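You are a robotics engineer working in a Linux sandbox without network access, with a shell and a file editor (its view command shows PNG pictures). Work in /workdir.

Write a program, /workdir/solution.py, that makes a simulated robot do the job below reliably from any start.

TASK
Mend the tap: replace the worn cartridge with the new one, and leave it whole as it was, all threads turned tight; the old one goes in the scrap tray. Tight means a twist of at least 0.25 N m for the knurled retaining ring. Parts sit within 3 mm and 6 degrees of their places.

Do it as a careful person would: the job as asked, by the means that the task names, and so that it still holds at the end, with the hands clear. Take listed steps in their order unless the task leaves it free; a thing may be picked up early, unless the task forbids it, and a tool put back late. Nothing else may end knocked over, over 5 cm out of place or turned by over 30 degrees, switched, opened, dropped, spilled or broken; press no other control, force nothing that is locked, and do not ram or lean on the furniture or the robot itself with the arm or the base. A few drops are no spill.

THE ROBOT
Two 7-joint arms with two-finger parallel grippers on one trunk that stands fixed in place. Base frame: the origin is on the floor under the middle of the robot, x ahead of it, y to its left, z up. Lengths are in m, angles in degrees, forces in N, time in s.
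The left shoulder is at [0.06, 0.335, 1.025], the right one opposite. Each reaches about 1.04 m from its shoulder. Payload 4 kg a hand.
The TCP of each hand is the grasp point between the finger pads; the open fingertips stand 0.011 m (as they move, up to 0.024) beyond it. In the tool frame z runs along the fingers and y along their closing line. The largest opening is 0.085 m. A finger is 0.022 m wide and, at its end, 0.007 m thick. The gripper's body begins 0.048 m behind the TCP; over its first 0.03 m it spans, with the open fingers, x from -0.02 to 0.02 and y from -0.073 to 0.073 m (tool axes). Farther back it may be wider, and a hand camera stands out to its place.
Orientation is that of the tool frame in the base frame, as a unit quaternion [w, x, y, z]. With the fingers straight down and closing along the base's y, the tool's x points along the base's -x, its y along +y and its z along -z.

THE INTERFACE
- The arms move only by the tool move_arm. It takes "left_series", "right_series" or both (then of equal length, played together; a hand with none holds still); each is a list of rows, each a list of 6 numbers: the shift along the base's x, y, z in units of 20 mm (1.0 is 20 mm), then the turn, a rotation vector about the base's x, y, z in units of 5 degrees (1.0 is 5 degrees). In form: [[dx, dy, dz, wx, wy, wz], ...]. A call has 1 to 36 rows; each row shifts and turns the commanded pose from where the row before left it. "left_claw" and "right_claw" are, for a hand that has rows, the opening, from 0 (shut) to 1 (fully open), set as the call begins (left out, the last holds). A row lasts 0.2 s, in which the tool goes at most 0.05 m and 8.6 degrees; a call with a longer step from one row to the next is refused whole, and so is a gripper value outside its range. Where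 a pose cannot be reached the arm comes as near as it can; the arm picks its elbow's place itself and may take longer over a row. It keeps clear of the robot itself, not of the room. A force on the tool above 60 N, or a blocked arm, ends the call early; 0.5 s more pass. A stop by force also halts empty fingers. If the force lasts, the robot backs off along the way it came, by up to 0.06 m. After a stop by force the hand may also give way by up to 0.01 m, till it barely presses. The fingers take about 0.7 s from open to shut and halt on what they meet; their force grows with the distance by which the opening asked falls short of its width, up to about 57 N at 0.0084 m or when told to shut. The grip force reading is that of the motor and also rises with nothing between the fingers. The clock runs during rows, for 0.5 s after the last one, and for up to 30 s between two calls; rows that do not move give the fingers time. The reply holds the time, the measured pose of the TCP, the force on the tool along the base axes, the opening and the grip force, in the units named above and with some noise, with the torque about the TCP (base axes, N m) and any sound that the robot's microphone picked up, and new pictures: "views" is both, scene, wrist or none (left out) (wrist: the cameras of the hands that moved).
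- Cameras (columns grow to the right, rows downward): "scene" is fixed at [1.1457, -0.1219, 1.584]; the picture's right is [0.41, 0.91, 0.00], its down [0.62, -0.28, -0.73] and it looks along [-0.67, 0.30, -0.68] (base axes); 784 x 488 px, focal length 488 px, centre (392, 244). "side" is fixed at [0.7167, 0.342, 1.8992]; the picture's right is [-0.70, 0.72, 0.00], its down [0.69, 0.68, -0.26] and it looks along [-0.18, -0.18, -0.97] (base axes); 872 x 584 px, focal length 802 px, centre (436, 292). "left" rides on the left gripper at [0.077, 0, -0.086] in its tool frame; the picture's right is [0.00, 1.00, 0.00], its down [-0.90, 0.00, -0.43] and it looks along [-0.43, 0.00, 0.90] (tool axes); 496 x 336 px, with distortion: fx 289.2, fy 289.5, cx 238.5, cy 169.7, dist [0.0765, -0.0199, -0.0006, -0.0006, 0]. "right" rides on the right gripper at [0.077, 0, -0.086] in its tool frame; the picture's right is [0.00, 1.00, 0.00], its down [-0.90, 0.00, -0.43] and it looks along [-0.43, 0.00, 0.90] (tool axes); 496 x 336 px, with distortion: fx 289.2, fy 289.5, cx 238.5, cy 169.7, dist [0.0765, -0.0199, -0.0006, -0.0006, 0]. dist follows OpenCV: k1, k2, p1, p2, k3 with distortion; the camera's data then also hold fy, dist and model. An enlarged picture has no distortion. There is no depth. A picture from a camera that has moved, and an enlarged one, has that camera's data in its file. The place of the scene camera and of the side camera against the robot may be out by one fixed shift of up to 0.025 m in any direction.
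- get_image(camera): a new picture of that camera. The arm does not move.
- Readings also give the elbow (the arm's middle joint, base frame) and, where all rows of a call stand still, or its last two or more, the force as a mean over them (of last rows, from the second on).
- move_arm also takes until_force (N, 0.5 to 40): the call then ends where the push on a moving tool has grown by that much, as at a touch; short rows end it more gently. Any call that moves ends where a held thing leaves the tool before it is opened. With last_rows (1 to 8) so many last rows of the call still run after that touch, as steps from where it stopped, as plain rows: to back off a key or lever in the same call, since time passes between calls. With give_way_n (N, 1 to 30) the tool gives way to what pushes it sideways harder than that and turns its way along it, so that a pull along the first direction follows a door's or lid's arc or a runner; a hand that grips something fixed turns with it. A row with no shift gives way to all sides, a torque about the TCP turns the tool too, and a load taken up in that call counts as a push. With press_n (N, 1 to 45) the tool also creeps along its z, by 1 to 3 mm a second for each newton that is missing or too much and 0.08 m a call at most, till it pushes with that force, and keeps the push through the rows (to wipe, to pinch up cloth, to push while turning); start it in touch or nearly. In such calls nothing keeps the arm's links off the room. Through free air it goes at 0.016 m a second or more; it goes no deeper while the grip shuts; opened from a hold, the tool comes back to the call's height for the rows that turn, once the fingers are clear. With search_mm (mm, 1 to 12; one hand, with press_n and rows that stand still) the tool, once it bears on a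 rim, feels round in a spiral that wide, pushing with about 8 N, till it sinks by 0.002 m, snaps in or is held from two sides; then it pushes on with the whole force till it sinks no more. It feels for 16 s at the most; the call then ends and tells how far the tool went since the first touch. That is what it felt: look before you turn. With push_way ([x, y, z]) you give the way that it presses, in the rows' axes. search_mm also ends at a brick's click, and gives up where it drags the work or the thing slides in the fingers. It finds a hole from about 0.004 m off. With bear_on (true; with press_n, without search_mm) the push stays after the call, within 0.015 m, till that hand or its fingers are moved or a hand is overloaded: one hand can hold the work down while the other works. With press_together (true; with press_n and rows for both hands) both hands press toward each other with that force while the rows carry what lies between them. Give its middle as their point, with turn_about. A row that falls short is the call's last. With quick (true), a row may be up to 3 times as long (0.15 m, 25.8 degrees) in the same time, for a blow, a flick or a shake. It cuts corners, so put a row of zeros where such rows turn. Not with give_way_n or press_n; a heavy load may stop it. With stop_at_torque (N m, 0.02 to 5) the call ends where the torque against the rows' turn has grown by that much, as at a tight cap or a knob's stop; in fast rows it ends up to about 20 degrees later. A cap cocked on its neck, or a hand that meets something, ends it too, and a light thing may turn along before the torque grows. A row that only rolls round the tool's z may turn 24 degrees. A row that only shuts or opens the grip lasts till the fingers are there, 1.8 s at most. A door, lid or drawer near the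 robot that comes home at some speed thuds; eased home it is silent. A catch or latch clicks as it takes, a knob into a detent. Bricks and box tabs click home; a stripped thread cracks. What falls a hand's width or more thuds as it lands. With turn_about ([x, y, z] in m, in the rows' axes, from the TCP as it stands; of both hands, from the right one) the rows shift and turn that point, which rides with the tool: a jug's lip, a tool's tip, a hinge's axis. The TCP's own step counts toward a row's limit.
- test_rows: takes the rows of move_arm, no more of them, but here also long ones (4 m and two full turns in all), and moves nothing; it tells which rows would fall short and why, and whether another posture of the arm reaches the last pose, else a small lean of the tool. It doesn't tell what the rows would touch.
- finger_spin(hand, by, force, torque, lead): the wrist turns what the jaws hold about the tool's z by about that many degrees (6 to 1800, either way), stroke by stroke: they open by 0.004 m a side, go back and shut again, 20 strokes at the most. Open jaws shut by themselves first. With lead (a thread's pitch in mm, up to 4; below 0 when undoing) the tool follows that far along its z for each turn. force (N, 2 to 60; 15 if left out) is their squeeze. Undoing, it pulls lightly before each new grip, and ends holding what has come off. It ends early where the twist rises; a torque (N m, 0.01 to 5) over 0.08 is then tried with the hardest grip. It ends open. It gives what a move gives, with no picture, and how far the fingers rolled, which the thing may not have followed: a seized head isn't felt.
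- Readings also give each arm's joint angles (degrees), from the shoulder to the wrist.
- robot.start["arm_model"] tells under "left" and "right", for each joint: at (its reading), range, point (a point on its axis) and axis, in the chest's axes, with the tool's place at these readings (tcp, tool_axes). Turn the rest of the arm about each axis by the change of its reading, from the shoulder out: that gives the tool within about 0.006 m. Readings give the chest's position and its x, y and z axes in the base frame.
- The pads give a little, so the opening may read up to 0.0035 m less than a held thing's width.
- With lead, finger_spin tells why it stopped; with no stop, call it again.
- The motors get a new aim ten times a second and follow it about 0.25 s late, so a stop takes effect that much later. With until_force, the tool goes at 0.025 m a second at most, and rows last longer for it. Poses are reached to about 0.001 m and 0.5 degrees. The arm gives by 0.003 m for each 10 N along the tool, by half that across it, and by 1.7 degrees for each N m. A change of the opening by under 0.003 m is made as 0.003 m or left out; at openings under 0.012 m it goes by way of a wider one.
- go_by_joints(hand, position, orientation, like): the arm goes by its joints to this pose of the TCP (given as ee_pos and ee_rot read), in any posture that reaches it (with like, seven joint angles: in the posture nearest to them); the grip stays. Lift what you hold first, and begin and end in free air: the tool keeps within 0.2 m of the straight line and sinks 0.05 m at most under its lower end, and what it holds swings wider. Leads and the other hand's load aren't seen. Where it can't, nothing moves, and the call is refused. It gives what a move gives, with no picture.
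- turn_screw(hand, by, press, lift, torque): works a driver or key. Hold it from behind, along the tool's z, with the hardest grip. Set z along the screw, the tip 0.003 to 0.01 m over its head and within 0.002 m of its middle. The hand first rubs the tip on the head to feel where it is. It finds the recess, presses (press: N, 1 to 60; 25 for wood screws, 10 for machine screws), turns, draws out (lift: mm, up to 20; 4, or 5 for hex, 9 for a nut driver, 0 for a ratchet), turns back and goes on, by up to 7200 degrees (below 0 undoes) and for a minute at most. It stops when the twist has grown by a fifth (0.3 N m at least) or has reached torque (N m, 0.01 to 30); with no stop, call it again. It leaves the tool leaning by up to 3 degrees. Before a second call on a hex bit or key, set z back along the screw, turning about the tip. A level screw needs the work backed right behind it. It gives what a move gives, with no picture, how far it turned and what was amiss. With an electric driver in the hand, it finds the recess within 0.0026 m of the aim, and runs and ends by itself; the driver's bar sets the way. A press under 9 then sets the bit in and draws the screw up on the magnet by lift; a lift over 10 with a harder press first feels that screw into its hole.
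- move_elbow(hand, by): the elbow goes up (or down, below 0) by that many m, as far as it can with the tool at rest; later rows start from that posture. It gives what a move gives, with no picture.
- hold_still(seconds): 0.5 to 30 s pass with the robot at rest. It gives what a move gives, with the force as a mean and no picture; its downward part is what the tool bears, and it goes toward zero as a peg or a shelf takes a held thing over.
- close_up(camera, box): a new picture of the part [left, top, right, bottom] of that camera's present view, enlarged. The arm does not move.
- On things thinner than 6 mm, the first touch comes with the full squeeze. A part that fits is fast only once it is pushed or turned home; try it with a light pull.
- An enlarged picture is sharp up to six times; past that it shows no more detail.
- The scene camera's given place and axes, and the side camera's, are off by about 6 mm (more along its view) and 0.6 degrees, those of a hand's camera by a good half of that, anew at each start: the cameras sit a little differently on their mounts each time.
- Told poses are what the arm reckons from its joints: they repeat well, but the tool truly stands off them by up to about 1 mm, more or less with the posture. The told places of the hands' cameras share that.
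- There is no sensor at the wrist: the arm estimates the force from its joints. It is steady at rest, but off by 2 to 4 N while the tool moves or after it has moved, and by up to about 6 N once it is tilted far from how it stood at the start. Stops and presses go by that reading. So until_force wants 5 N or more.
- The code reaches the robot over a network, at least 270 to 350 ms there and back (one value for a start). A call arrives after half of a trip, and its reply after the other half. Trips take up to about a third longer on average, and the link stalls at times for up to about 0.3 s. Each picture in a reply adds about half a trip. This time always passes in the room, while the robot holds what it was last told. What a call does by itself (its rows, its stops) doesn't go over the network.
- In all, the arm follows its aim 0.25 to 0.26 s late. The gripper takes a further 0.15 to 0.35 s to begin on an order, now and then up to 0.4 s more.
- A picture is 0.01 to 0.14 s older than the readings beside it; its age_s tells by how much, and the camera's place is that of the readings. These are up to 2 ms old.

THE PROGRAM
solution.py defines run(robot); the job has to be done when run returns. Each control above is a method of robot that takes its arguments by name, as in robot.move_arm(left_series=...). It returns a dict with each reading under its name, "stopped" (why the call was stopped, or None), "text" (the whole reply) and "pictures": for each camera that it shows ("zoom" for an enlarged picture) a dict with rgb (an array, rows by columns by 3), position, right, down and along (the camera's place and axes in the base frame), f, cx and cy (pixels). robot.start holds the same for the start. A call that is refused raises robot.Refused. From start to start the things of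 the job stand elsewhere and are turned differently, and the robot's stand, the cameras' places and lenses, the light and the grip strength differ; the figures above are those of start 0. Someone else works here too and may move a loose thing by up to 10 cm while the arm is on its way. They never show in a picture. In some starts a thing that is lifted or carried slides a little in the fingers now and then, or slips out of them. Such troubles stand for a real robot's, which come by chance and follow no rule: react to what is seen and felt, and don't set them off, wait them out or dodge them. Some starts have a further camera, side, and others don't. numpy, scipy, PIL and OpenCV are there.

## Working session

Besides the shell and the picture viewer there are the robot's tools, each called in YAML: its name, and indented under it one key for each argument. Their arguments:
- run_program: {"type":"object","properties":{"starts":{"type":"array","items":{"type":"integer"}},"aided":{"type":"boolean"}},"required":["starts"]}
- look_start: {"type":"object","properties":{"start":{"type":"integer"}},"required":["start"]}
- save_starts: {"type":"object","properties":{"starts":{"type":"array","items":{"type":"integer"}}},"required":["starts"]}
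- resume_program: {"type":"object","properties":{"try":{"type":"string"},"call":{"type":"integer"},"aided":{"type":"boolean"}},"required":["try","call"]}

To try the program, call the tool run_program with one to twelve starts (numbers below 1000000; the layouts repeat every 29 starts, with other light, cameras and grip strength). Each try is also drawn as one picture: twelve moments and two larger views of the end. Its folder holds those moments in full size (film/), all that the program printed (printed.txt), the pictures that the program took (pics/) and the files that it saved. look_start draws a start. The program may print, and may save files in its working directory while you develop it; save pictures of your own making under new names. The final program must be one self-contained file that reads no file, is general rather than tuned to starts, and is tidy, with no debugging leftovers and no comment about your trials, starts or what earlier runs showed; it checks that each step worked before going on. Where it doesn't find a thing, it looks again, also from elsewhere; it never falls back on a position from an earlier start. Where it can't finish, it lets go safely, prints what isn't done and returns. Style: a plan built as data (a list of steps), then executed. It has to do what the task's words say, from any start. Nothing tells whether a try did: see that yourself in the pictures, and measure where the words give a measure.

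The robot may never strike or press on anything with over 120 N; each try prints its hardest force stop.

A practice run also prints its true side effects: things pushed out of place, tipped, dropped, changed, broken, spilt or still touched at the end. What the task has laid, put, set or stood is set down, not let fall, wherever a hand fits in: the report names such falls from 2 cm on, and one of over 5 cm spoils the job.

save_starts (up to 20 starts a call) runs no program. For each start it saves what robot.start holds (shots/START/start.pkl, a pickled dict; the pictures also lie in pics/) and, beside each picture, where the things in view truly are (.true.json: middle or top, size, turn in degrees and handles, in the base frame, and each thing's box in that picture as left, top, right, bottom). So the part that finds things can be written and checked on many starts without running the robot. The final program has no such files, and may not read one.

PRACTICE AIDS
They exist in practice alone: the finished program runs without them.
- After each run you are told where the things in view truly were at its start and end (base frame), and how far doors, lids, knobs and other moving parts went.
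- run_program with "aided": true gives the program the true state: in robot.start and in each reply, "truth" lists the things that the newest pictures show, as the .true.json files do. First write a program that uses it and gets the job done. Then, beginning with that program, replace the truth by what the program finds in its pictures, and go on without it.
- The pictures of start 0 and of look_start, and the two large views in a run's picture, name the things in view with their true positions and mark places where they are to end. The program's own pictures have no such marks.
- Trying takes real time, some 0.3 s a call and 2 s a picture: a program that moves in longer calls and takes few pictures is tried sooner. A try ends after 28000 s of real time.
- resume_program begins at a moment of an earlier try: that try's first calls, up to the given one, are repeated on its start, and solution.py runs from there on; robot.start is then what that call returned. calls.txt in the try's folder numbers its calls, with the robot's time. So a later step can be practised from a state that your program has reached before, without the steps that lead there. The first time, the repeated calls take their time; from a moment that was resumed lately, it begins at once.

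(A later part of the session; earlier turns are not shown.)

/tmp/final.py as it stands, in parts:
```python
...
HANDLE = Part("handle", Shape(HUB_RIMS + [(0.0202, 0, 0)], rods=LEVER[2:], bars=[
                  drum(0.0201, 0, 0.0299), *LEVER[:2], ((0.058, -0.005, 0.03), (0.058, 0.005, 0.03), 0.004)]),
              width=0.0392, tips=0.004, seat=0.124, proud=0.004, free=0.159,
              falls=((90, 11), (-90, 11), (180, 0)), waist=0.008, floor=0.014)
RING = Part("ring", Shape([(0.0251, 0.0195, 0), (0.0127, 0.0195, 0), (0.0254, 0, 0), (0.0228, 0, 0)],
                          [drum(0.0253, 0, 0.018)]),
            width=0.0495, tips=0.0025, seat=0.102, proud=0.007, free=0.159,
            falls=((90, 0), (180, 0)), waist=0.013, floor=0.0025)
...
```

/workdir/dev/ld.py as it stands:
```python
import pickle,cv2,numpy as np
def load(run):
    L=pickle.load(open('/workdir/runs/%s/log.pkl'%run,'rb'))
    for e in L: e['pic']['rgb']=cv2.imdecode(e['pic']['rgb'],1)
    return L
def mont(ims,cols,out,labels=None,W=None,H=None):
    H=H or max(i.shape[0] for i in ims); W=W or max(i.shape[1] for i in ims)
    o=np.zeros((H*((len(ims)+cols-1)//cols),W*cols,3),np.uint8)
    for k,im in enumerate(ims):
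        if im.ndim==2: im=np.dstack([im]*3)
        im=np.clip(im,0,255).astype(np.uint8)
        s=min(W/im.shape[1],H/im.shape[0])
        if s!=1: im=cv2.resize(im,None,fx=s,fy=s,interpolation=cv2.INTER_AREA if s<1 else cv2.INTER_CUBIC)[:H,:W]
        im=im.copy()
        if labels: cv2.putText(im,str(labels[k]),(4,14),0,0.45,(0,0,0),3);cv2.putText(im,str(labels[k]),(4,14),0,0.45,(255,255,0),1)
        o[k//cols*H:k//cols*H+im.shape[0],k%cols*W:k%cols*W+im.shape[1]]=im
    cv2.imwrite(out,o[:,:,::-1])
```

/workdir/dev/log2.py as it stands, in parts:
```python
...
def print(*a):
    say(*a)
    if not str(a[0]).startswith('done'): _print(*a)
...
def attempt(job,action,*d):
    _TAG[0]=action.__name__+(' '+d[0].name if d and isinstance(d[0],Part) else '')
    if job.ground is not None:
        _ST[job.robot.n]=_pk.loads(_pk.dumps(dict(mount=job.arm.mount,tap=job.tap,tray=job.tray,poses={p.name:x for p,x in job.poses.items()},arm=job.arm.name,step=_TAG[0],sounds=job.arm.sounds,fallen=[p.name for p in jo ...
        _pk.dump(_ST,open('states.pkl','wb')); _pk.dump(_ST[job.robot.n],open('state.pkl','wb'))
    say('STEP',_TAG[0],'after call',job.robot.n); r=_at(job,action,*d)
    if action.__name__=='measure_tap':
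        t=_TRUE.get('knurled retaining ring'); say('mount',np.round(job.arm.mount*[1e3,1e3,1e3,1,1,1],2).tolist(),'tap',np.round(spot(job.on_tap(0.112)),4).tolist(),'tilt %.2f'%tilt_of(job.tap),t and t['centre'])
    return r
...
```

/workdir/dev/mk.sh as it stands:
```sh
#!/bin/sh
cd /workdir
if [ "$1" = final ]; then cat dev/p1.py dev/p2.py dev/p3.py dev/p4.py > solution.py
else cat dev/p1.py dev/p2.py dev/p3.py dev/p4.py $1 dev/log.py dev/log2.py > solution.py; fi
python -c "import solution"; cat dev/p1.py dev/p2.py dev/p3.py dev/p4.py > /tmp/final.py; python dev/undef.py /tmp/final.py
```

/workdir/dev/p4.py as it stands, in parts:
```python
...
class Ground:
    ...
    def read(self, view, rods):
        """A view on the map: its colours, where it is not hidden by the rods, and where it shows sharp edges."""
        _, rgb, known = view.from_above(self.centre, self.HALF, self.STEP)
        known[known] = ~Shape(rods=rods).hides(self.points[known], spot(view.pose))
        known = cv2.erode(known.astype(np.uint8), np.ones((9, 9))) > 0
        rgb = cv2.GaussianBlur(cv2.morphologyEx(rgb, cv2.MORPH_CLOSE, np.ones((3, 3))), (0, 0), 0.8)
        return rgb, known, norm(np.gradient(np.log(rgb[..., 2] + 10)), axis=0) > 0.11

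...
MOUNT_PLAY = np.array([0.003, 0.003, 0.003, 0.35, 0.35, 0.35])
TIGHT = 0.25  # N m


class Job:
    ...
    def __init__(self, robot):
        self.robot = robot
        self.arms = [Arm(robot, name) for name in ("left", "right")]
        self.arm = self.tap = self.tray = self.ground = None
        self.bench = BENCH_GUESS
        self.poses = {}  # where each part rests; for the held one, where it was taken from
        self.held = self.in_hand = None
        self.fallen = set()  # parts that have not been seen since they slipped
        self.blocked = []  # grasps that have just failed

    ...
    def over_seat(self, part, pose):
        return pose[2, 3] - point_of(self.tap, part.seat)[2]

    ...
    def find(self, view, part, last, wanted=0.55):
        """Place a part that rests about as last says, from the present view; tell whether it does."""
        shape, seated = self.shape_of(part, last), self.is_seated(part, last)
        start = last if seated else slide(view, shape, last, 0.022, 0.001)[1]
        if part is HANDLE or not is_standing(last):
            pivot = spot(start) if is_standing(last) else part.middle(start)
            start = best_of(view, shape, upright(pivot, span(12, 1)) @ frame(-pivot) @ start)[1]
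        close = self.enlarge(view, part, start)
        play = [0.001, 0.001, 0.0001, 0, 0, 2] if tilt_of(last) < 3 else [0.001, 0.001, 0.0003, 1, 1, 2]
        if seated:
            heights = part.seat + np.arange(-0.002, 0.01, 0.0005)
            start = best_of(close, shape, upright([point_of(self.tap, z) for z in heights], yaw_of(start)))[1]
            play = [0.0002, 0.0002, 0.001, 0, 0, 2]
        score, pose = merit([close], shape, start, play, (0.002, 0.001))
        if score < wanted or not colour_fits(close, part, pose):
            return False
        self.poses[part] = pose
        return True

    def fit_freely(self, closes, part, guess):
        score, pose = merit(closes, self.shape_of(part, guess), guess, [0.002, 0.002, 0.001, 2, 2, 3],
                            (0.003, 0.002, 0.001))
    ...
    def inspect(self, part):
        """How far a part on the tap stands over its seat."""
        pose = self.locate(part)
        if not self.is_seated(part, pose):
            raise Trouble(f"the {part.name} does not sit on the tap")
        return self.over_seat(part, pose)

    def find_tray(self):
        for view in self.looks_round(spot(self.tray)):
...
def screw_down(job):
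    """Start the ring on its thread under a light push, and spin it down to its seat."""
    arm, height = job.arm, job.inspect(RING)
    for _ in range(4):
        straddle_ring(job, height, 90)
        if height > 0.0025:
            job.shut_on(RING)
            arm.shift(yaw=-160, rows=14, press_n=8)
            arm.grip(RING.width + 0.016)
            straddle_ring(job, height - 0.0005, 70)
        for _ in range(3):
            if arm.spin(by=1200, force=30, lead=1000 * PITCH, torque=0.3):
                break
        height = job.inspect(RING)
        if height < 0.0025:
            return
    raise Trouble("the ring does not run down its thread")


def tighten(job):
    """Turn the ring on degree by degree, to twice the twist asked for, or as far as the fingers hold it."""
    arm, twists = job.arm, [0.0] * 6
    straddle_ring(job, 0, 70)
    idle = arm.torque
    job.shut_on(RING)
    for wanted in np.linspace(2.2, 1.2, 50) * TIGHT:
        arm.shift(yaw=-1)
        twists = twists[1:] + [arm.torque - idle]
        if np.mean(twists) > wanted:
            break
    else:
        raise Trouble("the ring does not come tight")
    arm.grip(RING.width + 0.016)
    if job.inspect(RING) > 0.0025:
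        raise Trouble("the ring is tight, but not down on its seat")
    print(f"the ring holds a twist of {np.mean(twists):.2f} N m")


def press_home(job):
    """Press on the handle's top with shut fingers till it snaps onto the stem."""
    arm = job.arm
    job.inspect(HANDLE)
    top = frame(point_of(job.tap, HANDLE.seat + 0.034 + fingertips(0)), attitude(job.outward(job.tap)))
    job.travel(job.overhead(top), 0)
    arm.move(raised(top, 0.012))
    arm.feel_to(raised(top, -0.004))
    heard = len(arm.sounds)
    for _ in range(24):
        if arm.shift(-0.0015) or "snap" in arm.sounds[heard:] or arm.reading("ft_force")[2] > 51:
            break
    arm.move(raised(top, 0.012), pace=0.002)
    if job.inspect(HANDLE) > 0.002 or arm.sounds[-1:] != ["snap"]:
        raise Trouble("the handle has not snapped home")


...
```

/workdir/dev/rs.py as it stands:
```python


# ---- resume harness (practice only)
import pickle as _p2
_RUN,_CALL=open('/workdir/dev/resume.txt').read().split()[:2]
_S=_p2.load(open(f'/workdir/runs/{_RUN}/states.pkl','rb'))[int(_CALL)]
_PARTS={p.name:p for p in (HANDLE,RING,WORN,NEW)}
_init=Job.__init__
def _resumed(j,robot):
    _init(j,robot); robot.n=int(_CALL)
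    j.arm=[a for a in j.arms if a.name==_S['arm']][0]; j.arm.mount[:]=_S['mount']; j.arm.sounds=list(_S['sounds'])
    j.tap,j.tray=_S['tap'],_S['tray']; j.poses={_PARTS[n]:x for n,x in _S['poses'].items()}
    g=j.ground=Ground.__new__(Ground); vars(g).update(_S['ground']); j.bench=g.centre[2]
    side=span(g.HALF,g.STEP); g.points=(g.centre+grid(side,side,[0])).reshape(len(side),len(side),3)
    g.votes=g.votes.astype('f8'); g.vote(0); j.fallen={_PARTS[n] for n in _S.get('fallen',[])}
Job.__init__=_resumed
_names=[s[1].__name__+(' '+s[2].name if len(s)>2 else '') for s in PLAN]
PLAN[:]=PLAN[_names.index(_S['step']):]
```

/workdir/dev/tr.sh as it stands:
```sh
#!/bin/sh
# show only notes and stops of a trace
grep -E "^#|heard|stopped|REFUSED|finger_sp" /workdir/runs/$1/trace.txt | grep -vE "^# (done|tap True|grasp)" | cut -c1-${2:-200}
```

```bash
cd /workdir && sh dev/tr.sh 027_start2 190; grep -A24 "STEP tighten" runs/027_start2/trace.txt | cut -c1-170; ls runs/027_start2
```

```text
# STEP find_tap after call 0
# STEP measure_tap after call 7
# mount [0.21, 3.72, 3.8, -0.2, -0.05, 0.36] tap [0.5417, -0.089, 0.9628] tilt 0.08 [0.541, -0.088, 0.962]
# STEP find_loose_things after call 17
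# find new cartridge [0.76] [0.3468, -0.1854, 0.8507] tilt 0.0 err [-0.2, 0.6, 0.7] true tilt 0 
# STEP put_aside handle after call 30
# find handle [0.74] [0.541, -0.0893, 0.9735] tilt 0.0 err [-0.3, -1.3, -0.5] true tilt 0 yaw err 0.7 over seat -1.3
# pin  handle [0.77] [0.5411, -0.0892, 0.9737] tilt 0.0 err [0.2, -1.7, -0.3] true tilt 0 yaw err -1.2 over seat -1.1
42 t100 move_arm series=[0.0, 0.0, 36.0, 0.0, 0.0, 0.0] -> [0.5409, -0.0888, 1.0361] y-147.2 l0.5 F[-1.2, 0.7, -1.0] Tz-0.05 w0.0392 g44 j3 -5 ['heard: pop']
# place handle [0.03, -0.26, 0.025] tilt 0 inland 0.218 reach 0.69 room 0.085 crowd 0.001
# route 1 [[0.541, -0.089, 0.165], [0.594, -0.134, 0.165], [0.726, -0.259, 0.06]] lean 0
# find handle [0.76] [0.7267, -0.26, 0.8508] tilt 0.4 err [0.6, -0.2, 0.8] true tilt 0 yaw err -0.4 
# STEP put_aside ring after call 55
# find ring [0.57] [0.5419, -0.0889, 0.9531] tilt 0.0 err [0.9, -0.9, 0.9] true tilt 0 over seat 0.3
# pin  ring [0.6] [0.5418, -0.0891, 0.9526] tilt 0.0 err [0.8, -1.1, 0.4] true tilt 0 over seat -0.2
# place ring [-0.141, -0.046, 0.009] tilt 0 inland 0.189 reach 0.43 room 0.050 crowd 0.007
# route 2 [[0.542, -0.089, 0.165], [0.568, -0.175, 0.165], [0.474, -0.221, 0.06]] lean 0
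# find ring [0.72] [0.4746, -0.2213, 0.8509] tilt 0.2 err [0.6, -0.3, 0.7] true tilt 0 
# STEP scrap worn cartridge after call 116
# tray cover 0.000 [0.391, -0.298, 0.851]
# find worn cartridge [0.72] [0.5425, -0.0892, 0.9301] tilt 0.0 err [0.5, -0.2, 2.1] true tilt 0 over seat 1.3
# pin  worn cartridge [0.71] [0.5425, -0.0895, 0.9299] tilt 0.0 err [0.5, -0.5, 1.9] true tilt 0 over seat 1.1
# route 3 [[0.542, -0.089, 0.143], [0.567, -0.174, 0.143], [0.392, -0.298, 0.085]] lean 0
# tray cover 0.000 [0.391, -0.298, 0.851]
# tray cover 0.175 [0.392, -0.298, 0.851]
# STEP set_on new cartridge after call 142
# find new cartridge [0.74] [0.3479, -0.1866, 0.8508] tilt 0.0 err [0.9, -0.6, 0.8] true tilt 0 
# choice new cartridge twist -20 lean 0 crowd 0.020
# pin  new cartridge [0.73] [0.3478, -0.187, 0.8509] tilt 0.0 err [0.8, -1.0, 0.9] true tilt 0 
# route 4 [[0.348, -0.187, 0.085], [0.545, -0.218, 0.143], [0.542, -0.09, 0.143]] lean 0
# held new cartridge q 0.71 [0.5417, -0.0902, 0.9796] tilt 1.5 err [0.3, -1.0, -0.5] true tilt 1 vs expected [-0.1, 0.7, 2.1]
# find new cartridge [0.79] [0.5428, -0.0882, 0.9314] tilt 0.0 err [1.8, -0.2, 3.4] true tilt 0 over seat 2.6
# STEP set_on ring after call 166
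# find ring [0.74] [0.4746, -0.2213, 0.8509] tilt 0.2 err [0.6, -0.4, 0.7] true tilt 0 
# choice ring twist 20 lean 0 crowd 0.003
# pin  ring [0.74] [0.4746, -0.2218, 0.8509] tilt 0.2 err [0.6, -0.8, 0.7] true tilt 0 
# route 5 [[0.475, -0.222, 0.06], [0.568, -0.175, 0.165], [0.542, -0.089, 0.165]] lean 0
# held ring q 0.77 [0.5432, -0.0895, 1.0124] tilt 1.5 err [1.0, -0.6, 2.2] true tilt 0 vs expected [0.9, 1.2, -1.2]
# find ring [0.58] [0.5418, -0.0893, 0.957] tilt 0.0 err [0.8, -1.3, 0.8] true tilt 0 over seat 4.2
# STEP screw_down after call 190
# find ring [0.56] [0.5419, -0.0892, 0.9572] tilt 0.0 err [0.9, -1.2, 1.0] true tilt 0 over seat 4.4
201 t501 finger_sp by=1200 force=30 lead=1.5 torque=0.3 -> [0.541, -0.0888, 0.9769] y132.0 l0.1 F[-0.3, 1.2, -0.6] Tz0.07 w0.0748 g0 j3 10 ['fingers rolled: 916.0', 'strokes: 7', 'stopped: t
# find ring [0.59] [0.5417, -0.089, 0.9529] tilt 0.0 err [0.7, -1.0, 0.7] true tilt 0 over seat 0.1
# STEP tighten after call 206
# find ring [0.61] [0.5418, -0.0892, 0.953] tilt 0.0 err [0.8, -1.2, 0.8] true tilt 0 over seat 0.2
# the ring holds a twist of 0.53 N m
# STEP set_on handle after call 223
# find handle [0.77] [0.7269, -0.2602, 0.8507] tilt 0.4 err [0.8, -0.4, 0.7] true tilt 0 yaw err -0.4 
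# choice handle twist 1 lean 0 crowd 0.001
# pin  handle [0.75] [0.7268, -0.2606, 0.8506] tilt 0.4 err [0.7, -1.0, 0.5] true tilt 0 yaw err -1.0 
# route 6 [[0.727, -0.26, 0.06], [0.594, -0.135, 0.165], [0.542, -0.089, 0.165]] lean 0
# held handle q 0.71 [0.5432, -0.0902, 1.0101] tilt 0.8 err [0.8, -1.0, 1.1] true tilt 0 yaw err -0.5 vs expected [-0.3, 1.6, -0.3]
# find handle [0.74] [0.5414, -0.0892, 0.9746] tilt 0.0 err [0.3, -1.4, -0.4] true tilt 0 yaw err -0.2 over seat -0.2
# STEP press_home after call 247
# find handle [0.75] [0.5414, -0.0892, 0.9746] tilt 0.0 err [0.3, -1.4, -0.4] true tilt 0 yaw err -0.2 over seat -0.2
264 t596 move_arm series=[0.0, 0.0, -1.5, 0.0, 0.0, 0.0] -> [0.5415, -0.089, 1.0316] y-153.0 l0.3 F[-5.3, -1.3, 25.0] Tz0.00 w0.0000 g34 j3 -6 ['heard: snap']
# find handle [0.74] [0.5411, -0.0894, 0.9736] tilt 0.0 err [-0.0, -0.6, -0.4] true tilt 0 yaw err -0.2 over seat -1.2
# STEP stand_clear after call 269
# STEP tighten after call 206
207 t511 move_arm series=[-0.2, 0.4, -0.0, -0.0, 0.0, 70.1] claw=0.771 -> [0.5422, -0.0889, 1.0653] y-83.0 l0.2 F[-1.0, 1.1, 0.3] Tz0.06 w0.0652 g0 j3 -21 
208 t513 move_arm series=[0.0, -0.0, -40.7, -0.0, 0.0, 0.0] -> [0.5421, -0.0887, 1.0247] y-83.1 l0.2 F[0.1, 0.2, -0.1] Tz0.03 w0.0652 g0 j3 -21 
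209 t516 move_arm force=7 series=[0.0, 0.0, -50.0, -0.0, 0.0, -0.0] -> [0.5417, -0.0892, 0.9744] y-83.0 l0.2 F[0.0, 1.6, 1.1] Tz0.03 w0.0652 g0 j3 -21 
210 t518 move_arm series=[0.0, 0.0, 0.0, 0.0, 0.0, 0.0] claw=0.0 -> [0.541, -0.0892, 0.9751] y-82.8 l0.2 F[-2.3, -0.4, 3.7] Tz0.22 w0.0500 g43 j3 -21 
211 t519 move_arm series=[0.0, 0.0, 0.0, 0.0, 0.0, -1.0] -> [0.541, -0.0891, 0.975] y-83.2 l0.3 F[-6.0, -0.8, 3.1] Tz0.48 w0.0500 g43 j3 -21 
212 t520 move_arm series=[0.0, 0.0, 0.0, 0.0, 0.0, -1.0] -> [0.541, -0.089, 0.975] y-84.2 l0.4 F[-5.6, -0.2, 0.9] Tz0.33 w0.0500 g43 j3 -20 
213 t522 move_arm series=[0.0, 0.0, 0.0, 0.0, 0.0, -1.0] -> [0.541, -0.089, 0.975] y-85.1 l0.3 F[-6.4, -0.5, 2.6] Tz0.48 w0.0500 g43 j3 -20 
214 t523 move_arm series=[0.0, 0.0, 0.0, 0.0, 0.0, -1.0] -> [0.541, -0.089, 0.9749] y-86.0 l0.3 F[-4.1, -0.2, 0.3] Tz0.40 w0.0500 g43 j3 -20 
215 t524 move_arm series=[0.0, 0.0, 0.0, 0.0, 0.0, -1.0] -> [0.541, -0.089, 0.9748] y-87.0 l0.3 F[-4.6, -0.3, 2.3] Tz0.55 w0.0500 g42 j3 -20 
216 t525 move_arm series=[0.0, 0.0, 0.0, 0.0, 0.0, -1.0] -> [0.541, -0.089, 0.9748] y-87.7 l0.4 F[-2.8, -0.1, 0.9] Tz0.53 w0.0500 g43 j3 -20 
217 t526 move_arm series=[0.0, 0.0, 0.0, 0.0, 0.0, -1.0] -> [0.541, -0.0889, 0.9747] y-89.2 l0.6 F[-4.6, -2.2, 2.2] Tz0.73 w0.0500 g43 j3 -19 
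218 t528 move_arm series=[0.0, 0.0, 0.0, 0.0, 0.0, 0.0] claw=0.771 -> [0.5421, -0.0888, 0.9747] y-90.0 l0.1 F[-0.9, 1.3, 0.6] Tz-0.11 w0.0660 g0 j3 -19 
219 t530 move_arm series=[0.0, 0.0, 54.6, 0.0, 0.0, -0.0] -> [0.542, -0.0885, 1.0297] y-89.9 l0.1 F[-0.9, 0.3, -0.3] Tz-0.10 w0.0660 g0 j3 -19 
220 t531 move_arm series=[0.0, 0.0, 36.1, 0.0, 0.0, 0.0] -> [0.5425, -0.0887, 1.0658] y-89.9 l0.2 F[-1.0, 0.6, 0.5] Tz-0.12 w0.0660 g0 j3 -19 
221 t534 move_arm series=[-0.1, -0.2, -0.0, -0.0, 0.0, -63.0] claw=1.0 -> [0.5421, -0.0889, 1.0653] y-152.9 l0.3 F[-0.3, 1.5, 0.7] Tz-0.06 w0.0852 g0 j3 -6 
222 get_image right [pic 61]
# tap True [0.5418, -0.0893, 0.9608] 44.5
223 close_up right [pic 62]
# find ring [0.61] [0.5418, -0.0892, 0.953] tilt 0.0 err [0.8, -1.2, 0.8] true tilt 0 over seat 0.2
# the ring holds a twist of 0.53 N m
# done: tighten the ring
# STEP set_on handle after call 223
224 t538 move_arm series=[174.8, -167.8, -0.0, 2.4, -7.8, -20.2] claw=1.0 -> [0.7168, -0.2563, 1.0658] y-173.3 l7.7 F[0.5, 0.5, -1.2] Tz0.08 w0.0852 g0 j3 -0 
225 get_image right [pic 63]
calls.txt
film
film.png
log.pkl
my_ground_1.png
my_ground_2.png
my_ground_3.png
my_ground_4.png
my_ground_5.png
my_ground_6.png
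pics
printed.txt
solution.py
state.pkl
states.pkl
trace.txt
```

```bash
cd /workdir && python - <<'EOF'
def edit(p,pairs):
    s=open(p).read()
    for a,b in pairs:
        assert s.count(a)==1,(s.count(a),a)
        s=s.replace(a,b)
    open(p,'w').write(s)
edit('dev/p4.py',[
('''        self.held = self.in_hand = None
''','''        self.homes = {}  # how high over each seat its part was first seen: so it looks when it is home
        self.held = self.in_hand = None
'''),
('''            play = [0.0002, 0.0002, 0.001, 0, 0, 2]
''','''            play, wanted = [0.0002, 0.0002, 0.001, 0, 0, 2], 0.46
'''),
('''            return False
        self.poses[part] = pose
        return True
''','''            return False
        if seated:
            self.homes.setdefault(part.seat, self.over_seat(part, pose))
        self.poses[part] = pose
        return True
'''),
('''        """How far a part on the tap stands over its seat."""''','''        """How much higher than home a part stands on the tap."""'''),
('''        return self.over_seat(part, pose)

    def find_tray''','''        return self.over_seat(part, pose) - self.homes.get(part.seat, 0)

    def find_tray'''),
("        if height > 0.0025:\n","        if height > HOME:\n"),
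("        if height < 0.0025:\n","        if height < HOME:\n"),
("    if job.inspect(RING) > 0.0025:\n","    if job.inspect(RING) > HOME:\n"),
("    if job.inspect(HANDLE) > 0.002 or","    if job.inspect(HANDLE) > HOME or"),
("TIGHT = 0.25  # N m\n","HOME = 0.0022  # a part that is seen no higher than this over its home is home\nTIGHT = 0.25  # N m\n"),
])
edit('dev/log2.py',[("sounds=job.arm.sounds,","sounds=job.arm.sounds,homes=job.homes,")])
edit('dev/rs.py',[("    j.tap,j.tray=","    j.homes=dict(_S.get('homes',{}))\n    j.tap,j.tray=")])
EOF
mkdir -p /tmp/v; python - <<'EOF'
import sys; sys.path.insert(0,'/workdir/dev')
from ld import *
ims=[cv2.imread(f'/workdir/runs/027_start{s}/my_ground_{k}.png')[:,:,::-1] for s in (8,2) for k in (1,2,4)]
mont(ims,3,'/tmp/v/m.png')
EOF
```

```text
(no output)
```

View /tmp/v/m.png

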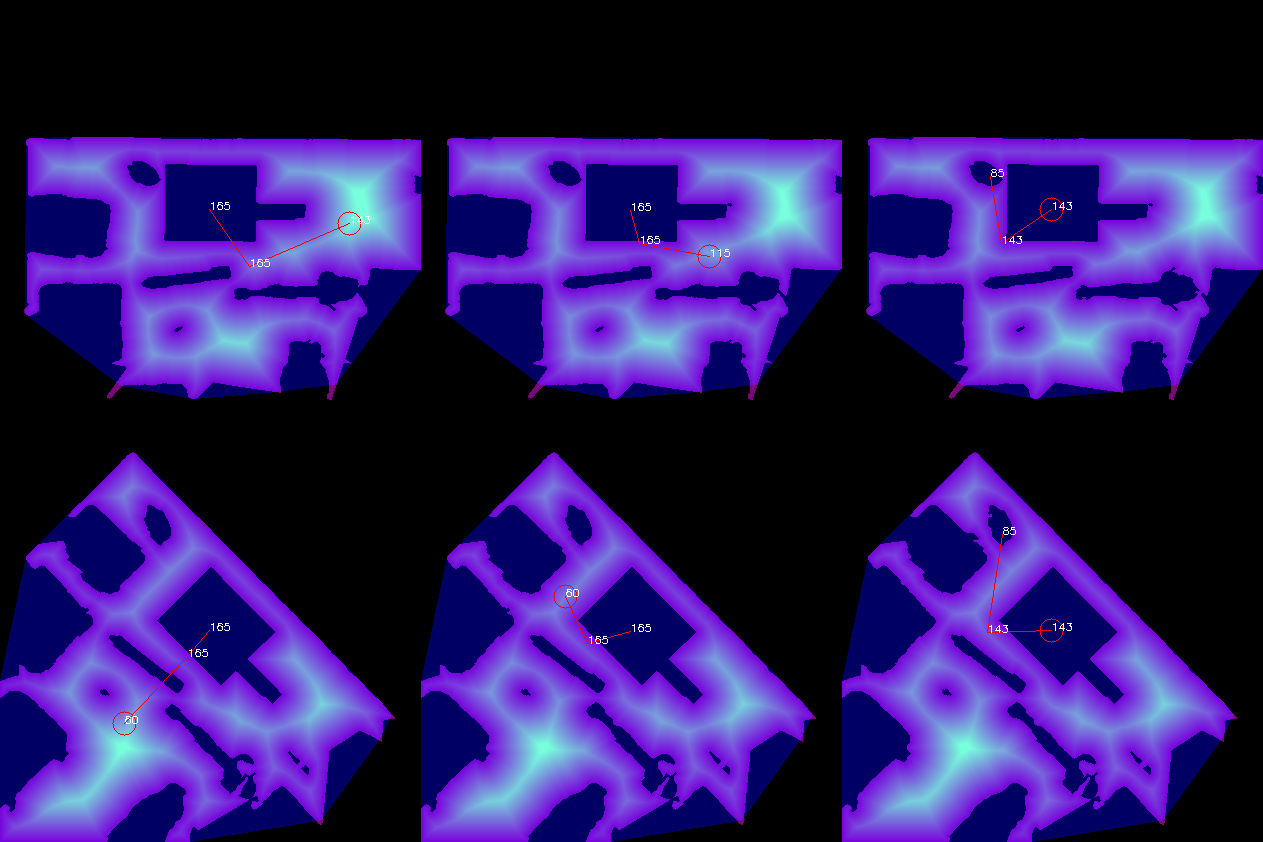

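View /workdir/runs/027_start8/film.png

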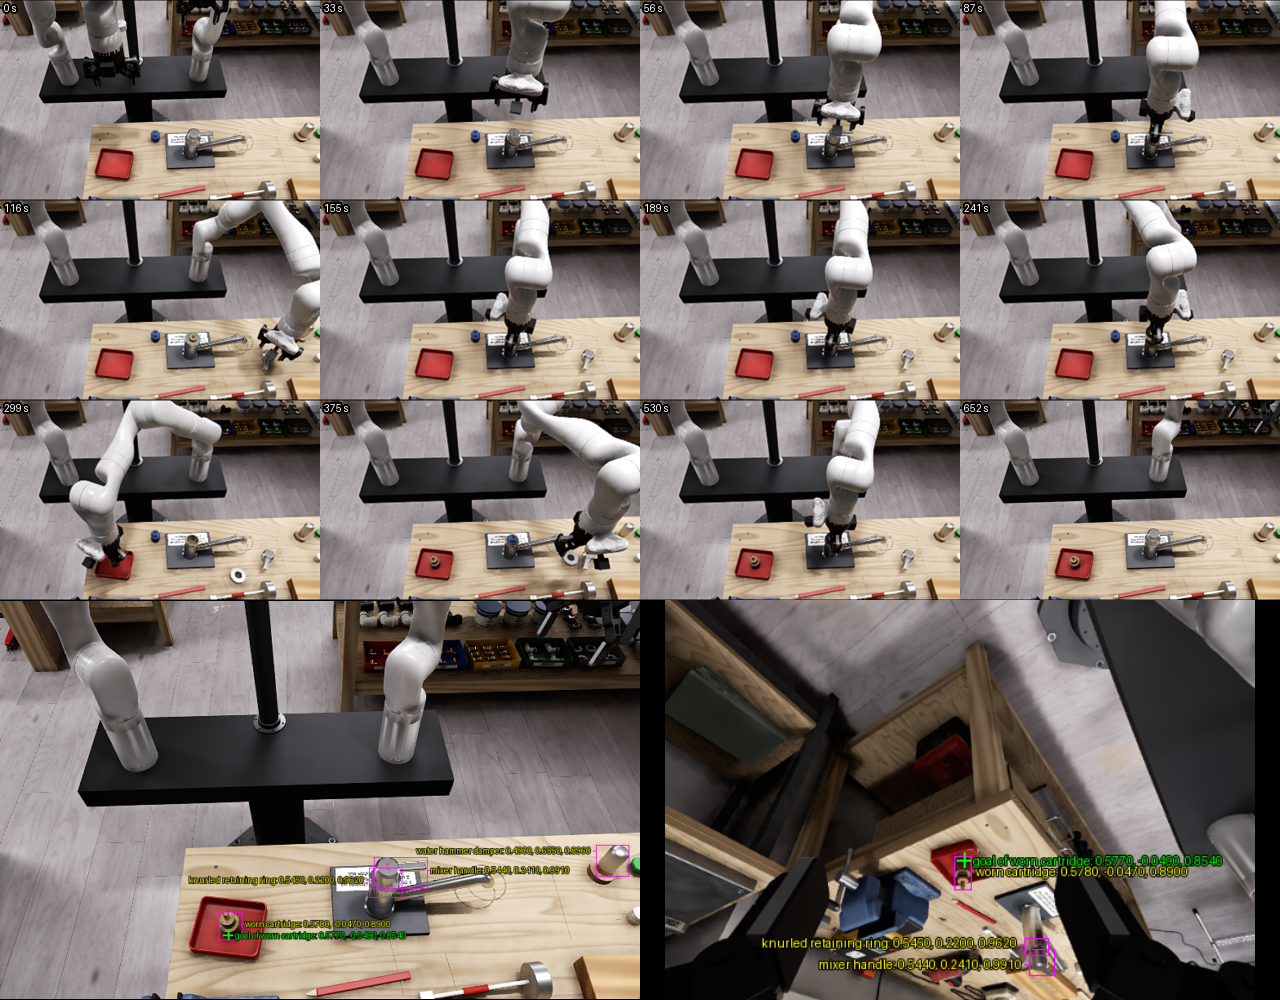

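```bash
cd /workdir && sh dev/mk.sh | tail -3
```

```text
unused globals ['run']
unused methods []
long lines []
```

run_program:
  starts: [0,30,32,33,34,14]
  aided: true

```text
start 0: the program ran to its end; ended at 651 s after 293 calls; force stops 0; side effects: none; picture: runs/028_start0/film.png
truly, at the start (base frame, m): new cartridge middle [0.637, 0.143, 0.885], turned -108.0 degrees; knurled retaining ring middle [0.583, 0.329, 0.962], turned -45.0 degrees; mixer handle middle [0.569, 0.344, 0.991], turned -45.0 degrees; mixer tap scrap top [0.829, 0.176, 0.854], turned -53.0 degrees; water hammer damper middle [0.237, 0.598, 0.896], turned -45.0 degrees; mixer tap middle [0.537, 0.354, 0.912], turned -45.0 degrees; damper holder middle [0.237, 0.598, 0.858], turned -45.0 degrees; spotlight with spliced lead middle [0.588, 0.545, 0.88], turned -41.0 degrees; stop end middle [0.286, 0.682, 0.866], turned -45.0 degrees; green handwheel middle [0.182, 0.646, 0.861], turned -45.0 degrees
truly, at the end (base frame, m): new cartridge middle [0.584, 0.329, 0.963], turned -50.0 degrees; knurled retaining ring middle [0.583, 0.329, 0.962], turned -50.0 degrees; mixer handle middle [0.568, 0.343, 0.991], turned -44.0 degrees; worn cartridge middle [0.831, 0.177, 0.89], turned -52.0 degrees; mixer tap scrap top [0.829, 0.176, 0.854], turned -53.0 degrees; water hammer damper middle [0.237, 0.598, 0.896], turned -45.0 degrees; damper holder middle [0.237, 0.598, 0.858], turned -45.0 degrees; stop end middle [0.286, 0.682, 0.866], turned -45.0 degrees; green handwheel middle [0.182, 0.646, 0.861], turned -45.0 degrees; appliance valve middle [0.238, 0.721, 0.881], turned -20.0 degrees; spotlight with spliced lead middle [0.588, 0.545, 0.88],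 turned -41.0 degrees
truly, parts that move: handles drawer slides from 0 (shut) to 359 (open) mm: 0 at the start, 0 to 0 on the way, 0 at the end; appliance tester switch turns from 0 (shut) to 24 (open) degrees: -0 at the start, -0 to -0 on the way, -0 at the end; vice jaw slides from 0 (shut) to 60 (open) mm: 30 at the start, 30 to 30 on the way, 30 at the end; appliance test button slides from 0 (shut) to 4 (open) mm: -0 at the start, -0 to -0 on the way, -0 at the end; vice handle turns from 0 (shut) to 3600 (open) degrees: 1800 at the start, 1800 to 1800 on the way, 1800 at the end; heat gun switch turns from 0 (shut) to 24 (open) degrees: -0 at the start, -0 to -0 on the way, -0 at the end; abrasives drawer slides from 0 (shut) to 359 (open) mm: 0 at the start, 0 to 0 on the way, 0 at the end
the ring holds a twist of 0.50 N m

start 30: the program ran to its end; ended at 704 s after 320 calls; force stops 0; side effects: none; picture: runs/028_start30/film.png
truly, at the start (base frame, m): new cartridge middle [0.634, 0.036, 0.885], turned 162.0 degrees; knurled retaining ring middle [0.545, 0.22, 0.962], turned -90.0 degrees; mixer handle middle [0.545, 0.241, 0.991], turned -90.0 degrees; mixer tap scrap top [0.49, -0.005, 0.854], turned 117.0 degrees; scrap tray middle [0.49, -0.005, 0.864], turned 117.0 degrees; mixer tap middle [0.53, 0.271, 0.912], turned -90.0 degrees
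truly, at the end (base frame, m): new cartridge middle [0.545, 0.22, 0.963], turned -145.0 degrees; knurled retaining ring middle [0.545, 0.22, 0.962], turned -96.0 degrees; mixer handle middle [0.545, 0.241, 0.991], turned -91.0 degrees; worn cartridge middle [0.491, -0.003, 0.89], turned -116.0 degrees; mixer tap scrap top [0.49, -0.005, 0.854], turned 117.0 degrees; water hammer damper middle [0.49, 0.655, 0.896], turned -90.0 degrees
truly, parts that move: handles drawer slides from 0 (shut) to 359 (open) mm: 0 at the start, 0 to 0 on the way, 0 at the end; appliance tester switch turns from 0 (shut) to 24 (open) degrees: -0 at the start, -0 to -0 on the way, -0 at the end; vice jaw slides from 0 (shut) to 60 (open) mm: 30 at the start, 30 to 30 on the way, 30 at the end; appliance test button slides from 0 (shut) to 4 (open) mm: -0 at the start, -0 to -0 on the way, -0 at the end; vice handle turns from 0 (shut) to 3600 (open) degrees: 1800 at the start, 1800 to 1800 on the way, 1800 at the end; heat gun switch turns from 0 (shut) to 24 (open) degrees: -0 at the start, -0 to -0 on the way, -0 at the end; abrasives drawer slides from 0 (shut) to 359 (open) mm: 0 at the start, 0 to 0 on the way, 0 at the end
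unscrew the ring: it slipped out of the fingers
the ring holds a twist of 0.51 N m
set the handle on: the handle is no longer where it was seen

start 32: the program ran to its end; ended at 679 s after 295 calls; force stops 0; side effects: none; picture: runs/028_start32/film.png
truly, at the start (base frame, m): new cartridge middle [0.452, 0.021, 0.885], turned 20.0 degrees; knurled retaining ring middle [0.612, 0.053, 0.962], turned -135.0 degrees; mixer handle middle [0.626, 0.068, 0.991], turned -135.0 degrees; mixer tap scrap top [0.464, -0.136, 0.854], turned -155.0 degrees; scrap tray middle [0.464, -0.136, 0.864], turned -155.0 degrees; vice jaw middle [0.529, -0.347, 0.931], slid to 0.03 (shut 0.0, open 0.06); vice handle middle [0.471, -0.406, 0.925], turned to 1800.0 degrees (shut 0.0, open 3600.0); mixer tap middle [0.637, 0.1, 0.912], turned -135.0 degrees
truly, at the end (base frame, m): new cartridge middle [0.612, 0.053, 0.963], turned -6.0 degrees; knurled retaining ring middle [0.612, 0.053, 0.962], turned -132.0 degrees; mixer handle middle [0.627, 0.068, 0.991], turned -135.0 degrees; worn cartridge middle [0.463, -0.135, 0.89], turned -156.0 degrees; mixer tap scrap top [0.464, -0.136, 0.854], turned -155.0 degrees; vice handle middle [0.471, -0.406, 0.925], turned to 1800.0 degrees (shut 0.0, open 3600.0); vice jaw middle [0.529, -0.347, 0.931], slid to 0.03 (shut 0.0, open 0.06)
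truly, parts that move: vice jaw slides from 0 (shut) to 60 (open) mm: 30 at the start, 30 to 30 on the way, 30 at the end; vice handle turns from 0 (shut) to 3600 (open) degrees: 1800 at the start, 1800 to 1800 on the way, 1800 at the end; handles drawer slides from 0 (shut) to 359 (open) mm: 0 at the start, 0 to 0 on the way, 0 at the end; appliance tester switch turns from 0 (shut) to 24 (open) degrees: -0 at the start, -0 to -0 on the way, -0 at the end; appliance test button slides from 0 (shut) to 4 (open) mm: -0 at the start, -0 to -0 on the way, -0 at the end; abrasives drawer slides from 0 (shut) to 359 (open) mm: 0 at the start, 0 to 0 on the way, 0 at the end
the ring holds a twist of 0.51 N m

start 33: the program ran to its end; ended at 668 s after 294 calls; force stops 0; side effects: none; picture: runs/028_start33/film.png
truly, at the start (base frame, m): new cartridge middle [0.352, -0.096, 0.885], turned -146.0 degrees; knurled retaining ring middle [0.612, 0.053, 0.962], turned -135.0 degrees; mixer handle middle [0.626, 0.068, 0.991], turned -135.0 degrees; mixer tap scrap top [0.471, -0.112, 0.854], turned -140.0 degrees; scrap tray middle [0.471, -0.112, 0.864], turned -140.0 degrees; vice jaw middle [0.53, -0.347, 0.931], slid to 0.03 (shut 0.0, open 0.06); vice handle middle [0.471, -0.406, 0.925], turned to 1800.0 degrees (shut 0.0, open 3600.0); mixer tap middle [0.637, 0.1, 0.912], turned -135.0 degrees
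truly, at the end (base frame, m): new cartridge middle [0.611, 0.053, 0.963], turned -152.0 degrees; knurled retaining ring middle [0.611, 0.053, 0.962], turned -137.0 degrees; mixer handle middle [0.626, 0.068, 0.991], turned -134.0 degrees; worn cartridge middle [0.472, -0.109, 0.89], turned -154.0 degrees; mixer tap scrap top [0.471, -0.112, 0.854], turned -140.0 degrees; vice handle middle [0.471, -0.406, 0.925], turned to 1800.0 degrees (shut 0.0, open 3600.0); vice jaw middle [0.53, -0.347, 0.931], slid to 0.03 (shut 0.0, open 0.06)
truly, parts that move: vice jaw slides from 0 (shut) to 60 (open) mm: 30 at the start, 30 to 30 on the way, 30 at the end; vice handle turns from 0 (shut) to 3600 (open) degrees: 1800 at the start, 1800 to 1800 on the way, 1800 at the end; appliance test button slides from 0 (shut) to 4 (open) mm: -0 at the start, -0 to -0 on the way, -0 at the end
the ring holds a twist of 0.49 N m

start 34: the program ran to its end; ended at 612 s after 273 calls; force stops 0; side effects: none; picture: runs/028_start34/film.png
truly, at the start (base frame, m): new cartridge middle [0.505, -0.028, 0.885], turned -85.0 degrees; knurled retaining ring middle [0.545, 0.12, 0.962], turned -90.0 degrees; mixer handle middle [0.545, 0.141, 0.991], turned -90.0 degrees; mixer tap scrap top [0.584, -0.14, 0.854], turned -89.0 degrees; scrap tray middle [0.584, -0.14, 0.864], turned -89.0 degrees; mixer tap middle [0.53, 0.171, 0.912], turned -90.0 degrees
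truly, at the end (base frame, m): new cartridge middle [0.546, 0.12, 0.963], turned -12.0 degrees; knurled retaining ring middle [0.545, 0.12, 0.962], turned -114.0 degrees; mixer handle middle [0.545, 0.141, 0.991], turned -90.0 degrees; worn cartridge middle [0.585, -0.138, 0.89], turned -108.0 degrees; mixer tap scrap top [0.584, -0.14, 0.854], turned -89.0 degrees; water hammer damper middle [0.49, 0.555, 0.896], turned -90.0 degrees; damper holder middle [0.49, 0.555, 0.858], turned -90.0 degrees; green handwheel middle [0.485, 0.628, 0.861], turned -90.0 degrees
truly, parts that move: handles drawer slides from 0 (shut) to 359 (open) mm: 0 at the start, 0 to 0 on the way, 0 at the end; appliance tester switch turns from 0 (shut) to 24 (open) degrees: -0 at the start, -0 to -0 on the way, -0 at the end; vice jaw slides from 0 (shut) to 60 (open) mm: 30 at the start, 30 to 30 on the way, 30 at the end; appliance test button slides from 0 (shut) to 4 (open) mm: -0 at the start, -0 to -0 on the way, -0 at the end; vice handle turns from 0 (shut) to 3600 (open) degrees: 1800 at the start, 1800 to 1800 on the way, 1800 at the end; heat gun switch turns from 0 (shut) to 24 (open) degrees: -0 at the start, -0 to -0 on the way, -0 at the end; abrasives drawer slides from 0 (shut) to 359 (open) mm: 0 at the start, 0 to 0 on the way, 0 at the end
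the ring holds a twist of 0.60 N m

start 14: the program ran to its end; ended at 626 s after 278 calls; force stops 0; side effects: none; picture: runs/028_start14/film.png
truly, at the start (base frame, m): new cartridge middle [0.351, -0.044, 0.885], turned -66.0 degrees; knurled retaining ring middle [0.541, -0.018, 0.962], turned -135.0 degrees; mixer handle middle [0.556, -0.003, 0.991], turned -135.0 degrees; mixer tap scrap top [0.385, -0.187, 0.854], turned 27.0 degrees; scrap tray middle [0.385, -0.187, 0.864], turned 27.0 degrees; vice jaw middle [0.459, -0.418, 0.931], slid to 0.03 (shut 0.0, open 0.06); mixer tap middle [0.567, 0.029, 0.912], turned -135.0 degrees; vice handle middle [0.4, -0.476, 0.925], turned to 1800.0 degrees (shut 0.0, open 3600.0); flat pencil middle [0.603, -0.148, 0.853], turned -127.0 degrees; 13 amp plug fuse middle [0.665, -0.226, 0.853], turned -115.0 degrees; appliance test button middle [0.725, -0.392, 0.905], slid to -0.0 (shut 0.0, open 0.004)
truly, at the end (base frame, m): new cartridge middle [0.541, -0.017, 0.963], turned -19.0 degrees; knurled retaining ring middle [0.541, -0.017, 0.962], turned -121.0 degrees; mixer handle middle [0.556, -0.002, 0.991], turned -134.0 degrees; worn cartridge middle [0.388, -0.185, 0.89], turned -144.0 degrees; mixer tap scrap top [0.385, -0.187, 0.854], turned 27.0 degrees; vice handle middle [0.4, -0.476, 0.925], turned to 1800.0 degrees (shut 0.0, open 3600.0); vice jaw middle [0.459, -0.418, 0.931], slid to 0.03 (shut 0.0, open 0.06)
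truly, parts that move: vice jaw slides from 0 (shut) to 60 (open) mm: 30 at the start, 30 to 30 on the way, 30 at the end; vice handle turns from 0 (shut) to 3600 (open) degrees: 1800 at the start, 1800 to 1800 on the way, 1800 at the end; appliance test button slides from 0 (shut) to 4 (open) mm: -0 at the start, -0 to -0 on the way, -0 at the end; handles drawer slides from 0 (shut) to 359 (open) mm: 0 at the start, 0 to 0 on the way, 0 at the end; appliance tester switch turns from 0 (shut) to 24 (open) degrees: -0 at the start, -0 to -0 on the way, -0 at the end; odds drawer slides from 0 (shut) to 133 (open) mm: 0 at the start, 0 to 0 on the way, 0 at the end; heat gun switch turns from 0 (shut) to 24 (open) degrees: -0 at the start, -0 to -0 on the way, -0 at the end; abrasives drawer slides from 0 (shut) to 359 (open) mm: 0 at the start, 0 to 0 on the way, 0 at the end
the ring holds a twist of 0.53 N m
```

```bash
cd /workdir; python - <<'EOF'
import sys; sys.path.insert(0,'/workdir/dev')
from ld import *
L=load('028_start34')
z=[(i,e) for i,e in enumerate(L) if e['zoom']]
print([(i,e['tag']) for i,e in z])
pick=[e for i,e in z if 'cartridge' in e['tag']][:6]+[e for i,e in z if e['tag'] in('tighten','press_home')][:2]
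ims=[e['pic']['rgb'] for e in pick]+[[e for e in L if e['tag']=='measure_tap'][2]['pic']['rgb']]
mont(ims,3,'/tmp/v/m.png',[e['tag'] for e in pick]+['tap'],W=496,H=336)
EOF
```

```text
[(14, 'find_loose_things'), (21, 'put_aside handle'), (23, 'put_aside handle'), (26, 'put_aside handle'), (28, 'put_aside ring'), (30, 'put_aside ring'), (33, 'put_aside ring'), (36, 'scrap worn cartridge'), (38, 'scrap worn cartridge'), (42, 'set_on new cartridge'), (44, 'set_on new cartridge'), (46, 'set_on new cartridge'), (48, 'set_on new cartridge'), (50, 'set_on ring'), (52, 'set_on ring'), (54, 'set_on ring'), (56, 'set_on ring'), (58, 'screw_down'), (60, 'screw_down'), (62, 'tighten'), (64, 'set_on handle'), (66, 'set_on handle'), (68, 'set_on handle'), (70, 'set_on handle'), (72, 'press_home'), (74, 'press_home')]
```

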